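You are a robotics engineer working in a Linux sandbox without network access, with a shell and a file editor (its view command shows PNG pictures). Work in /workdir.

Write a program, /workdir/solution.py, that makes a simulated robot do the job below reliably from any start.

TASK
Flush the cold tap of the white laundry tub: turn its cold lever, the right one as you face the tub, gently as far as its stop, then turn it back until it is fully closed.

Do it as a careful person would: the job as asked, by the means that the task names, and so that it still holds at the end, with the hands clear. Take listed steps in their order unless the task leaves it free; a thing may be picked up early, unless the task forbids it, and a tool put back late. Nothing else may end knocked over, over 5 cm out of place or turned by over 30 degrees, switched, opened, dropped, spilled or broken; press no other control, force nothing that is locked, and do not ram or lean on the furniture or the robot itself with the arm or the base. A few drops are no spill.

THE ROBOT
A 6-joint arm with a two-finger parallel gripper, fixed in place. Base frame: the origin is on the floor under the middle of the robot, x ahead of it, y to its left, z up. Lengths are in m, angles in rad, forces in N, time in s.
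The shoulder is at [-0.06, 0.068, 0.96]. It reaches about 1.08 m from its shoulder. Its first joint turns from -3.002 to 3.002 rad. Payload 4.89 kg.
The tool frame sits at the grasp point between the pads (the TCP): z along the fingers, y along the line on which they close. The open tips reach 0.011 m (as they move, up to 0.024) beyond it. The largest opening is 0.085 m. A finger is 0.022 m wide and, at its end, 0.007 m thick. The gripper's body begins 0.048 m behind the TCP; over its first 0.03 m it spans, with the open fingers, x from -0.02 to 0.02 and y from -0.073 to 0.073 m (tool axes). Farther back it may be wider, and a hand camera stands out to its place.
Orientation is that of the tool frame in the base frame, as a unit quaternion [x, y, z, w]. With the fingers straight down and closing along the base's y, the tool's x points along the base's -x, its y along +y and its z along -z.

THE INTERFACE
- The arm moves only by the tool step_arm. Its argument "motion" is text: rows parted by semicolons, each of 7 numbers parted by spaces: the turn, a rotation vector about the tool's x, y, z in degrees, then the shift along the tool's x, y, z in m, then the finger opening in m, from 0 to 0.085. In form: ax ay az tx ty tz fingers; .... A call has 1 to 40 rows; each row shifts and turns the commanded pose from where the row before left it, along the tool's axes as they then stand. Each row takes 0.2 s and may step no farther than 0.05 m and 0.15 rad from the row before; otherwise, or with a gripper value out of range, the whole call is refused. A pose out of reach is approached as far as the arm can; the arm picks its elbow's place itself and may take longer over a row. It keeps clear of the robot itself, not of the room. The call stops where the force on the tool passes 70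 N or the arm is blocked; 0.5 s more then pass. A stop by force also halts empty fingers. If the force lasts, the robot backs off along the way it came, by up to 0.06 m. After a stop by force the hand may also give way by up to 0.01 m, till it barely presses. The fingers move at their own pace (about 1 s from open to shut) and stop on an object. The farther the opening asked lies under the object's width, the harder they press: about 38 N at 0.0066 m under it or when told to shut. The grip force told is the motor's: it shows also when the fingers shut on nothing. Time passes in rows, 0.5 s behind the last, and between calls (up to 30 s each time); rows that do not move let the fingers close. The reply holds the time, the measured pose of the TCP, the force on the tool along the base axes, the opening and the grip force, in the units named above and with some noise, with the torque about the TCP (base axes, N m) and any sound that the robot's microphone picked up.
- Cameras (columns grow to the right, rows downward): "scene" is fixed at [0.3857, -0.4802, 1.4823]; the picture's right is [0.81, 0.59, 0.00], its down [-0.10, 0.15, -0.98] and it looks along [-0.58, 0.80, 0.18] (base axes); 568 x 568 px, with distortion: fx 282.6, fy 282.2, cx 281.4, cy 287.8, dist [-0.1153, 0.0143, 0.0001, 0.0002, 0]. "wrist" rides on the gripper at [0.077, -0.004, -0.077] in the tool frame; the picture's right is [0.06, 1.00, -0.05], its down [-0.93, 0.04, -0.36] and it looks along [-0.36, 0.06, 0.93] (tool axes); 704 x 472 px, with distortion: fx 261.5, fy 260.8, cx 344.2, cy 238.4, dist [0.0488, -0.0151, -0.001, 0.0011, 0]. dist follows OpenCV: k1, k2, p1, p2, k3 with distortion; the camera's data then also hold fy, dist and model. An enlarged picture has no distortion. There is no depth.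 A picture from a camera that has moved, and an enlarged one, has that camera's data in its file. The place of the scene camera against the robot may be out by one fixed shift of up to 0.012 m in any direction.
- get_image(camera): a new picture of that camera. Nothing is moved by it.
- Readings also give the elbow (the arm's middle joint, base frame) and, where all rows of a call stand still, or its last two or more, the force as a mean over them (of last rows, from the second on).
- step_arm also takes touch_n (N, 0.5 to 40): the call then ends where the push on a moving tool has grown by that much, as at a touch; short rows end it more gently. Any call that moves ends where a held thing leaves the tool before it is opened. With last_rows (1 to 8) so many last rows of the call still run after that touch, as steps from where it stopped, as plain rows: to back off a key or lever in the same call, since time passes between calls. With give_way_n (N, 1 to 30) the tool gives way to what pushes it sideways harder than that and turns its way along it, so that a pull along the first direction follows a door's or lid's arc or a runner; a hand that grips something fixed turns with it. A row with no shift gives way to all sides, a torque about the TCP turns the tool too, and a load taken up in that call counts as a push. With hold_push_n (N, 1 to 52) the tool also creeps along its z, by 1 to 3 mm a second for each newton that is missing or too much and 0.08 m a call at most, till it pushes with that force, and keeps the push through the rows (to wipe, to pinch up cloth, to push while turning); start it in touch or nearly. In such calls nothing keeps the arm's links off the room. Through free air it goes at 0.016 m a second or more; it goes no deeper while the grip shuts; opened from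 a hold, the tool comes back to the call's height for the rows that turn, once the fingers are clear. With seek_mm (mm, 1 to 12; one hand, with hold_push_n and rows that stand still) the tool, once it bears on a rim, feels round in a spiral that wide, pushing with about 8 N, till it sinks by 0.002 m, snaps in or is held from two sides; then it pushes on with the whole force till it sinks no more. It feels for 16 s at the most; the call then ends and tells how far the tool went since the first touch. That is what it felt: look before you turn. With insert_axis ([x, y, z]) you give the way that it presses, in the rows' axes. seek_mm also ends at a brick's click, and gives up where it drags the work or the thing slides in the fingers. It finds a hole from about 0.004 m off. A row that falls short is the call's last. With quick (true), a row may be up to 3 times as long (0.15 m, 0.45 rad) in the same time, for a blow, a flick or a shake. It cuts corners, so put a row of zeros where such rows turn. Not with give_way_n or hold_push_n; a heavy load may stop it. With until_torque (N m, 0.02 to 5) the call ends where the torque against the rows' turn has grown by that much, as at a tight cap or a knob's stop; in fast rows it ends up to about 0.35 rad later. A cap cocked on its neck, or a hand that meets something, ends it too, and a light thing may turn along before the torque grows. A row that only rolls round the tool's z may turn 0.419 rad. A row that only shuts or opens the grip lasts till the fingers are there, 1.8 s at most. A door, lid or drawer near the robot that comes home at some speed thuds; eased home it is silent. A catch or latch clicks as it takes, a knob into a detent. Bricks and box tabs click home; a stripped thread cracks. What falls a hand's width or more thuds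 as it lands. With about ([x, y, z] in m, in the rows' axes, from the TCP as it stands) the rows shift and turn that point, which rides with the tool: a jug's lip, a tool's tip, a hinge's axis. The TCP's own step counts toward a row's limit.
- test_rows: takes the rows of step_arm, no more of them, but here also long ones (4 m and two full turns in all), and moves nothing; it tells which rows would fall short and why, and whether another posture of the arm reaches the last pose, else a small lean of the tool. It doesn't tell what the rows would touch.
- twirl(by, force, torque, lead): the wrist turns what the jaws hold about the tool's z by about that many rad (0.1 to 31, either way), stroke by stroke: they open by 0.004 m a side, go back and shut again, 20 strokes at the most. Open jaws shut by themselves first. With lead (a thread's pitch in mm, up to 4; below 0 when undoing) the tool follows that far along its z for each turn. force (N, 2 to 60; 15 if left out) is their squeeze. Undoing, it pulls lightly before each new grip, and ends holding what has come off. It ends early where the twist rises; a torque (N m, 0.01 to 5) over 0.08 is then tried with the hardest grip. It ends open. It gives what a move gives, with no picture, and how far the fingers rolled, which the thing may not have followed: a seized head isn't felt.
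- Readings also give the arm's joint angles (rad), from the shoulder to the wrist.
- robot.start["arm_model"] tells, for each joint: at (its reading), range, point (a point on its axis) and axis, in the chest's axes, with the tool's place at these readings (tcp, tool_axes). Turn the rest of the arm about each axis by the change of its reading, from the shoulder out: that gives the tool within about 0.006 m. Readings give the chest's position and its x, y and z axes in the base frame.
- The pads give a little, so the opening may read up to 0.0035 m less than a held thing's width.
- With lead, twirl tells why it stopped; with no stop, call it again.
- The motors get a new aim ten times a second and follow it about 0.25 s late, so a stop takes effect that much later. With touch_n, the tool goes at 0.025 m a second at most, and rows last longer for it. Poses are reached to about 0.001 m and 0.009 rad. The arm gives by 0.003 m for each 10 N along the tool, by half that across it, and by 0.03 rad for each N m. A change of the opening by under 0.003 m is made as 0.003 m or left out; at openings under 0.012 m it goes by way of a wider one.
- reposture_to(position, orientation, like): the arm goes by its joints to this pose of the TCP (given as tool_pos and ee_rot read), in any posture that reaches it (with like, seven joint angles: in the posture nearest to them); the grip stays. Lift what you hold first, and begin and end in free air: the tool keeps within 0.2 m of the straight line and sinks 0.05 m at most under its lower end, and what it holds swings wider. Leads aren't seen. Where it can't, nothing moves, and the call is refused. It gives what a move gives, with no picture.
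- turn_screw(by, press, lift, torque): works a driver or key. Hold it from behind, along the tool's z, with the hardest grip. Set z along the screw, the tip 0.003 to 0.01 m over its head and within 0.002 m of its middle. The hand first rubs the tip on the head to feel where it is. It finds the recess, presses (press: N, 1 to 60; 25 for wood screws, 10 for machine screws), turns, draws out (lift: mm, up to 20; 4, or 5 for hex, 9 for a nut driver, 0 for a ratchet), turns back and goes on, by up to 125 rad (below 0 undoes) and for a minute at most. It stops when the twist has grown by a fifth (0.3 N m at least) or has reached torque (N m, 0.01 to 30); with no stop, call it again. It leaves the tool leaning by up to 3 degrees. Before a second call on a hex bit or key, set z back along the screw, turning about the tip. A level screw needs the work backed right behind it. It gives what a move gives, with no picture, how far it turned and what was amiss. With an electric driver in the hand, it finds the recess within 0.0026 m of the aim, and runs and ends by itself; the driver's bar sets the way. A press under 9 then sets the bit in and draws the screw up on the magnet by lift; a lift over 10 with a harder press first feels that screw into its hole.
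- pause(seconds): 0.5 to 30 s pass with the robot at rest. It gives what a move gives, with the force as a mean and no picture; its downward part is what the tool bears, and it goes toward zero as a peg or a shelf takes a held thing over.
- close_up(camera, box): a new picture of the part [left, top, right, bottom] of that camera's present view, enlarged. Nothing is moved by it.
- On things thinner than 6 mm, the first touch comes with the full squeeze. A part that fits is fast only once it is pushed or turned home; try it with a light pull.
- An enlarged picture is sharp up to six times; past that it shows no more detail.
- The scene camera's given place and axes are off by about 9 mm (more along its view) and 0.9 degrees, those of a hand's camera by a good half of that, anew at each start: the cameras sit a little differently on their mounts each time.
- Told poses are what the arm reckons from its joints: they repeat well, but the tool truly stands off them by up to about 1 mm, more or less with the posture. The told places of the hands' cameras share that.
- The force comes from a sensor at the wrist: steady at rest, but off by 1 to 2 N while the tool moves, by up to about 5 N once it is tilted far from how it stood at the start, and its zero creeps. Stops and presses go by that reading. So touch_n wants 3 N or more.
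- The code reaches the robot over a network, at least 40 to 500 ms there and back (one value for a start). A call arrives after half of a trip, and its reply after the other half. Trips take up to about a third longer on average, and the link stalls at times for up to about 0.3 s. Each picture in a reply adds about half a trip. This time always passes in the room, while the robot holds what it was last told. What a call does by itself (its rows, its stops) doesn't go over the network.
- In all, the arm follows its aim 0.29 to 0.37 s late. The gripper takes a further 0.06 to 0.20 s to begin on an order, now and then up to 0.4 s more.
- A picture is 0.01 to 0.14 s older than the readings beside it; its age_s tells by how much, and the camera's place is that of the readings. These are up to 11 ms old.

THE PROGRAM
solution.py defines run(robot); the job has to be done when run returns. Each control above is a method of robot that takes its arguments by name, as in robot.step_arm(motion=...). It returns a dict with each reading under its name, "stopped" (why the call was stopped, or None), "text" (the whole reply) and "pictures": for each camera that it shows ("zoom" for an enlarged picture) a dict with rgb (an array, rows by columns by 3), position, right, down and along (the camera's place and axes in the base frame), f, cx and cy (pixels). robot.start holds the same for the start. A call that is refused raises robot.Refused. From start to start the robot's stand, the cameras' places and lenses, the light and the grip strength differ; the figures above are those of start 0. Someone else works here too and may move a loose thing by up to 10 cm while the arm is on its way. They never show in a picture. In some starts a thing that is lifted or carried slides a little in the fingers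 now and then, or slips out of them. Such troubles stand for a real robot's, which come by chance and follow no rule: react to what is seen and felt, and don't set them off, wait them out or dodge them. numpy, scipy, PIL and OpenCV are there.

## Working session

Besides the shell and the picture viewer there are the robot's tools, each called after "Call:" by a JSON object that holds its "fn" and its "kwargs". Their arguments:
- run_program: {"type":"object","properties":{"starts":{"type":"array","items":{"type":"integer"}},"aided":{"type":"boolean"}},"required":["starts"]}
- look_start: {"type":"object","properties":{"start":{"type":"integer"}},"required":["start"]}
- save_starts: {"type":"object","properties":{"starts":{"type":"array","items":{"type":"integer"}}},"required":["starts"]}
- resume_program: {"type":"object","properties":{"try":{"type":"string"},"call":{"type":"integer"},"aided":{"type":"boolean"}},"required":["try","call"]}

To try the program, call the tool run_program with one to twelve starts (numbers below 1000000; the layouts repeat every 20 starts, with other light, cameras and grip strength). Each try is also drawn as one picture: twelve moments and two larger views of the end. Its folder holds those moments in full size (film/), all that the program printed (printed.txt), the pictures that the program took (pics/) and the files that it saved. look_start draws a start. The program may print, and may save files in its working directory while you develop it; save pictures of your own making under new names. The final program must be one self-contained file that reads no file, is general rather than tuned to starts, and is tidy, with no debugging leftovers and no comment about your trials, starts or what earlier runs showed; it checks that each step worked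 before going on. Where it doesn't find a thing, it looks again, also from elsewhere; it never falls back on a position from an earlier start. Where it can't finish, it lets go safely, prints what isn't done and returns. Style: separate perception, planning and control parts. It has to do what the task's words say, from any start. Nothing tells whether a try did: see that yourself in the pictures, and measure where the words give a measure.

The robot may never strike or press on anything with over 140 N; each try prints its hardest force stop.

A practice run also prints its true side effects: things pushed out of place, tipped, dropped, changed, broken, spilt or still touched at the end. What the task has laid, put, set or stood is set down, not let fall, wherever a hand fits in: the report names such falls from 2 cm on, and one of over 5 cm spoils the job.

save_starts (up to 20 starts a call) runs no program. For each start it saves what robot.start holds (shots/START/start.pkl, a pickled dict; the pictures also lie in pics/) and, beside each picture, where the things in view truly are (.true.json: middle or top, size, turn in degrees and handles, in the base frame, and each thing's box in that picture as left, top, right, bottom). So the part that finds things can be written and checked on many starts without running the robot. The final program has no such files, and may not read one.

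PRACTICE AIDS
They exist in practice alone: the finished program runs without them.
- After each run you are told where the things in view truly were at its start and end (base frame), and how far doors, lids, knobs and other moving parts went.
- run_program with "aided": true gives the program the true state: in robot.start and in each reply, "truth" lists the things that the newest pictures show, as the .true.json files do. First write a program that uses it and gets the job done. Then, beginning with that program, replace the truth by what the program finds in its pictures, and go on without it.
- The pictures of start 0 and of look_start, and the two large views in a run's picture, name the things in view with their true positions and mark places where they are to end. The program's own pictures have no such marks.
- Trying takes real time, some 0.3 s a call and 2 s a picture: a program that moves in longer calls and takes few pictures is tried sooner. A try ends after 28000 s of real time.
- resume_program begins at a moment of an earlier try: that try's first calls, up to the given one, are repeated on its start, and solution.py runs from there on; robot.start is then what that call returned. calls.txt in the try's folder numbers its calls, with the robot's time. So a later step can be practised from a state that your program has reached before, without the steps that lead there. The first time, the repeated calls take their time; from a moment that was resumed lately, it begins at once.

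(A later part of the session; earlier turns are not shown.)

View /workdir/runs/014_start262119/film.png

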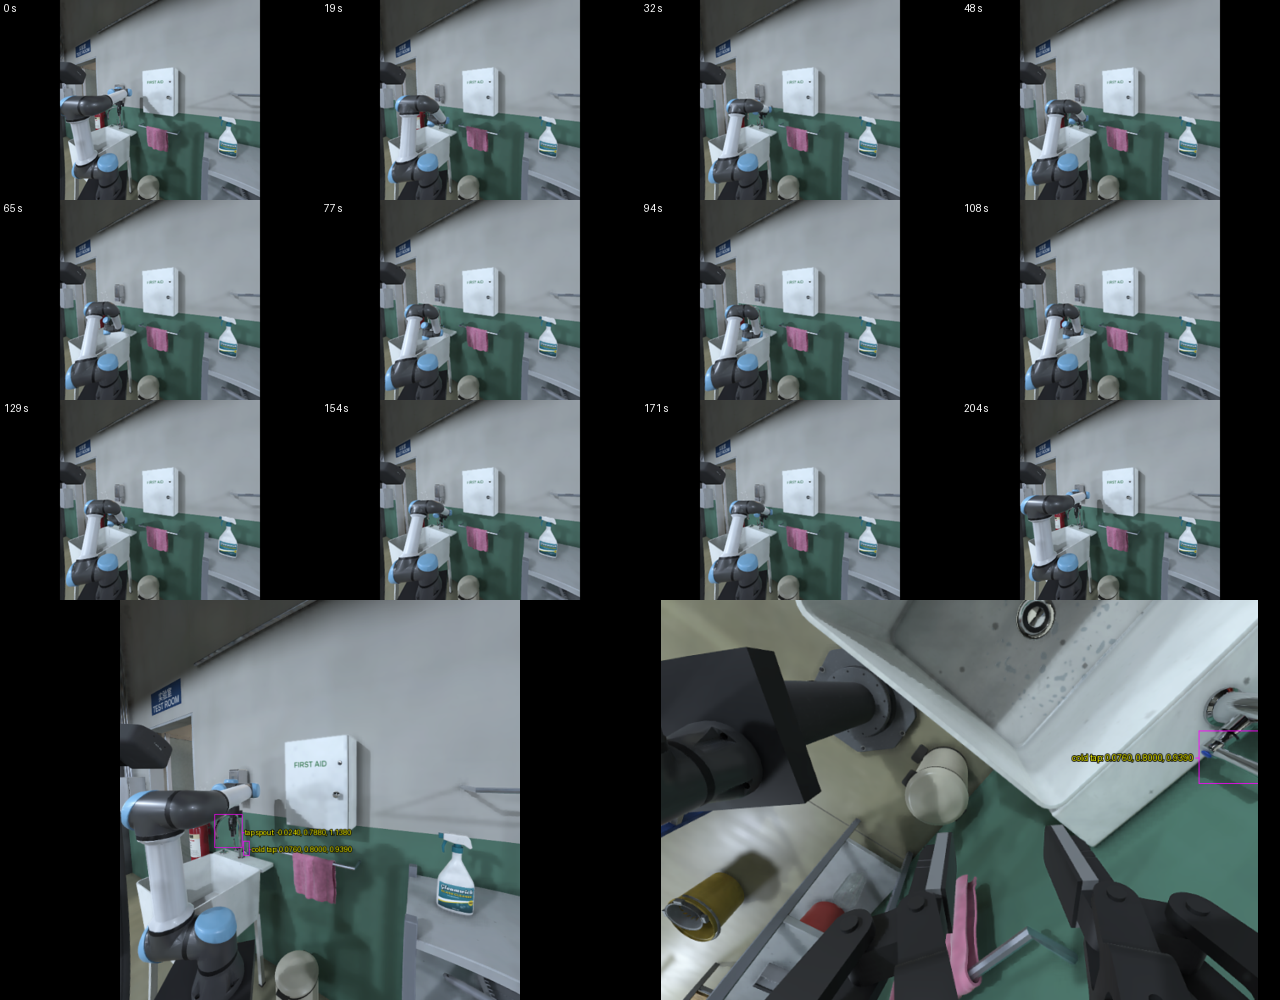

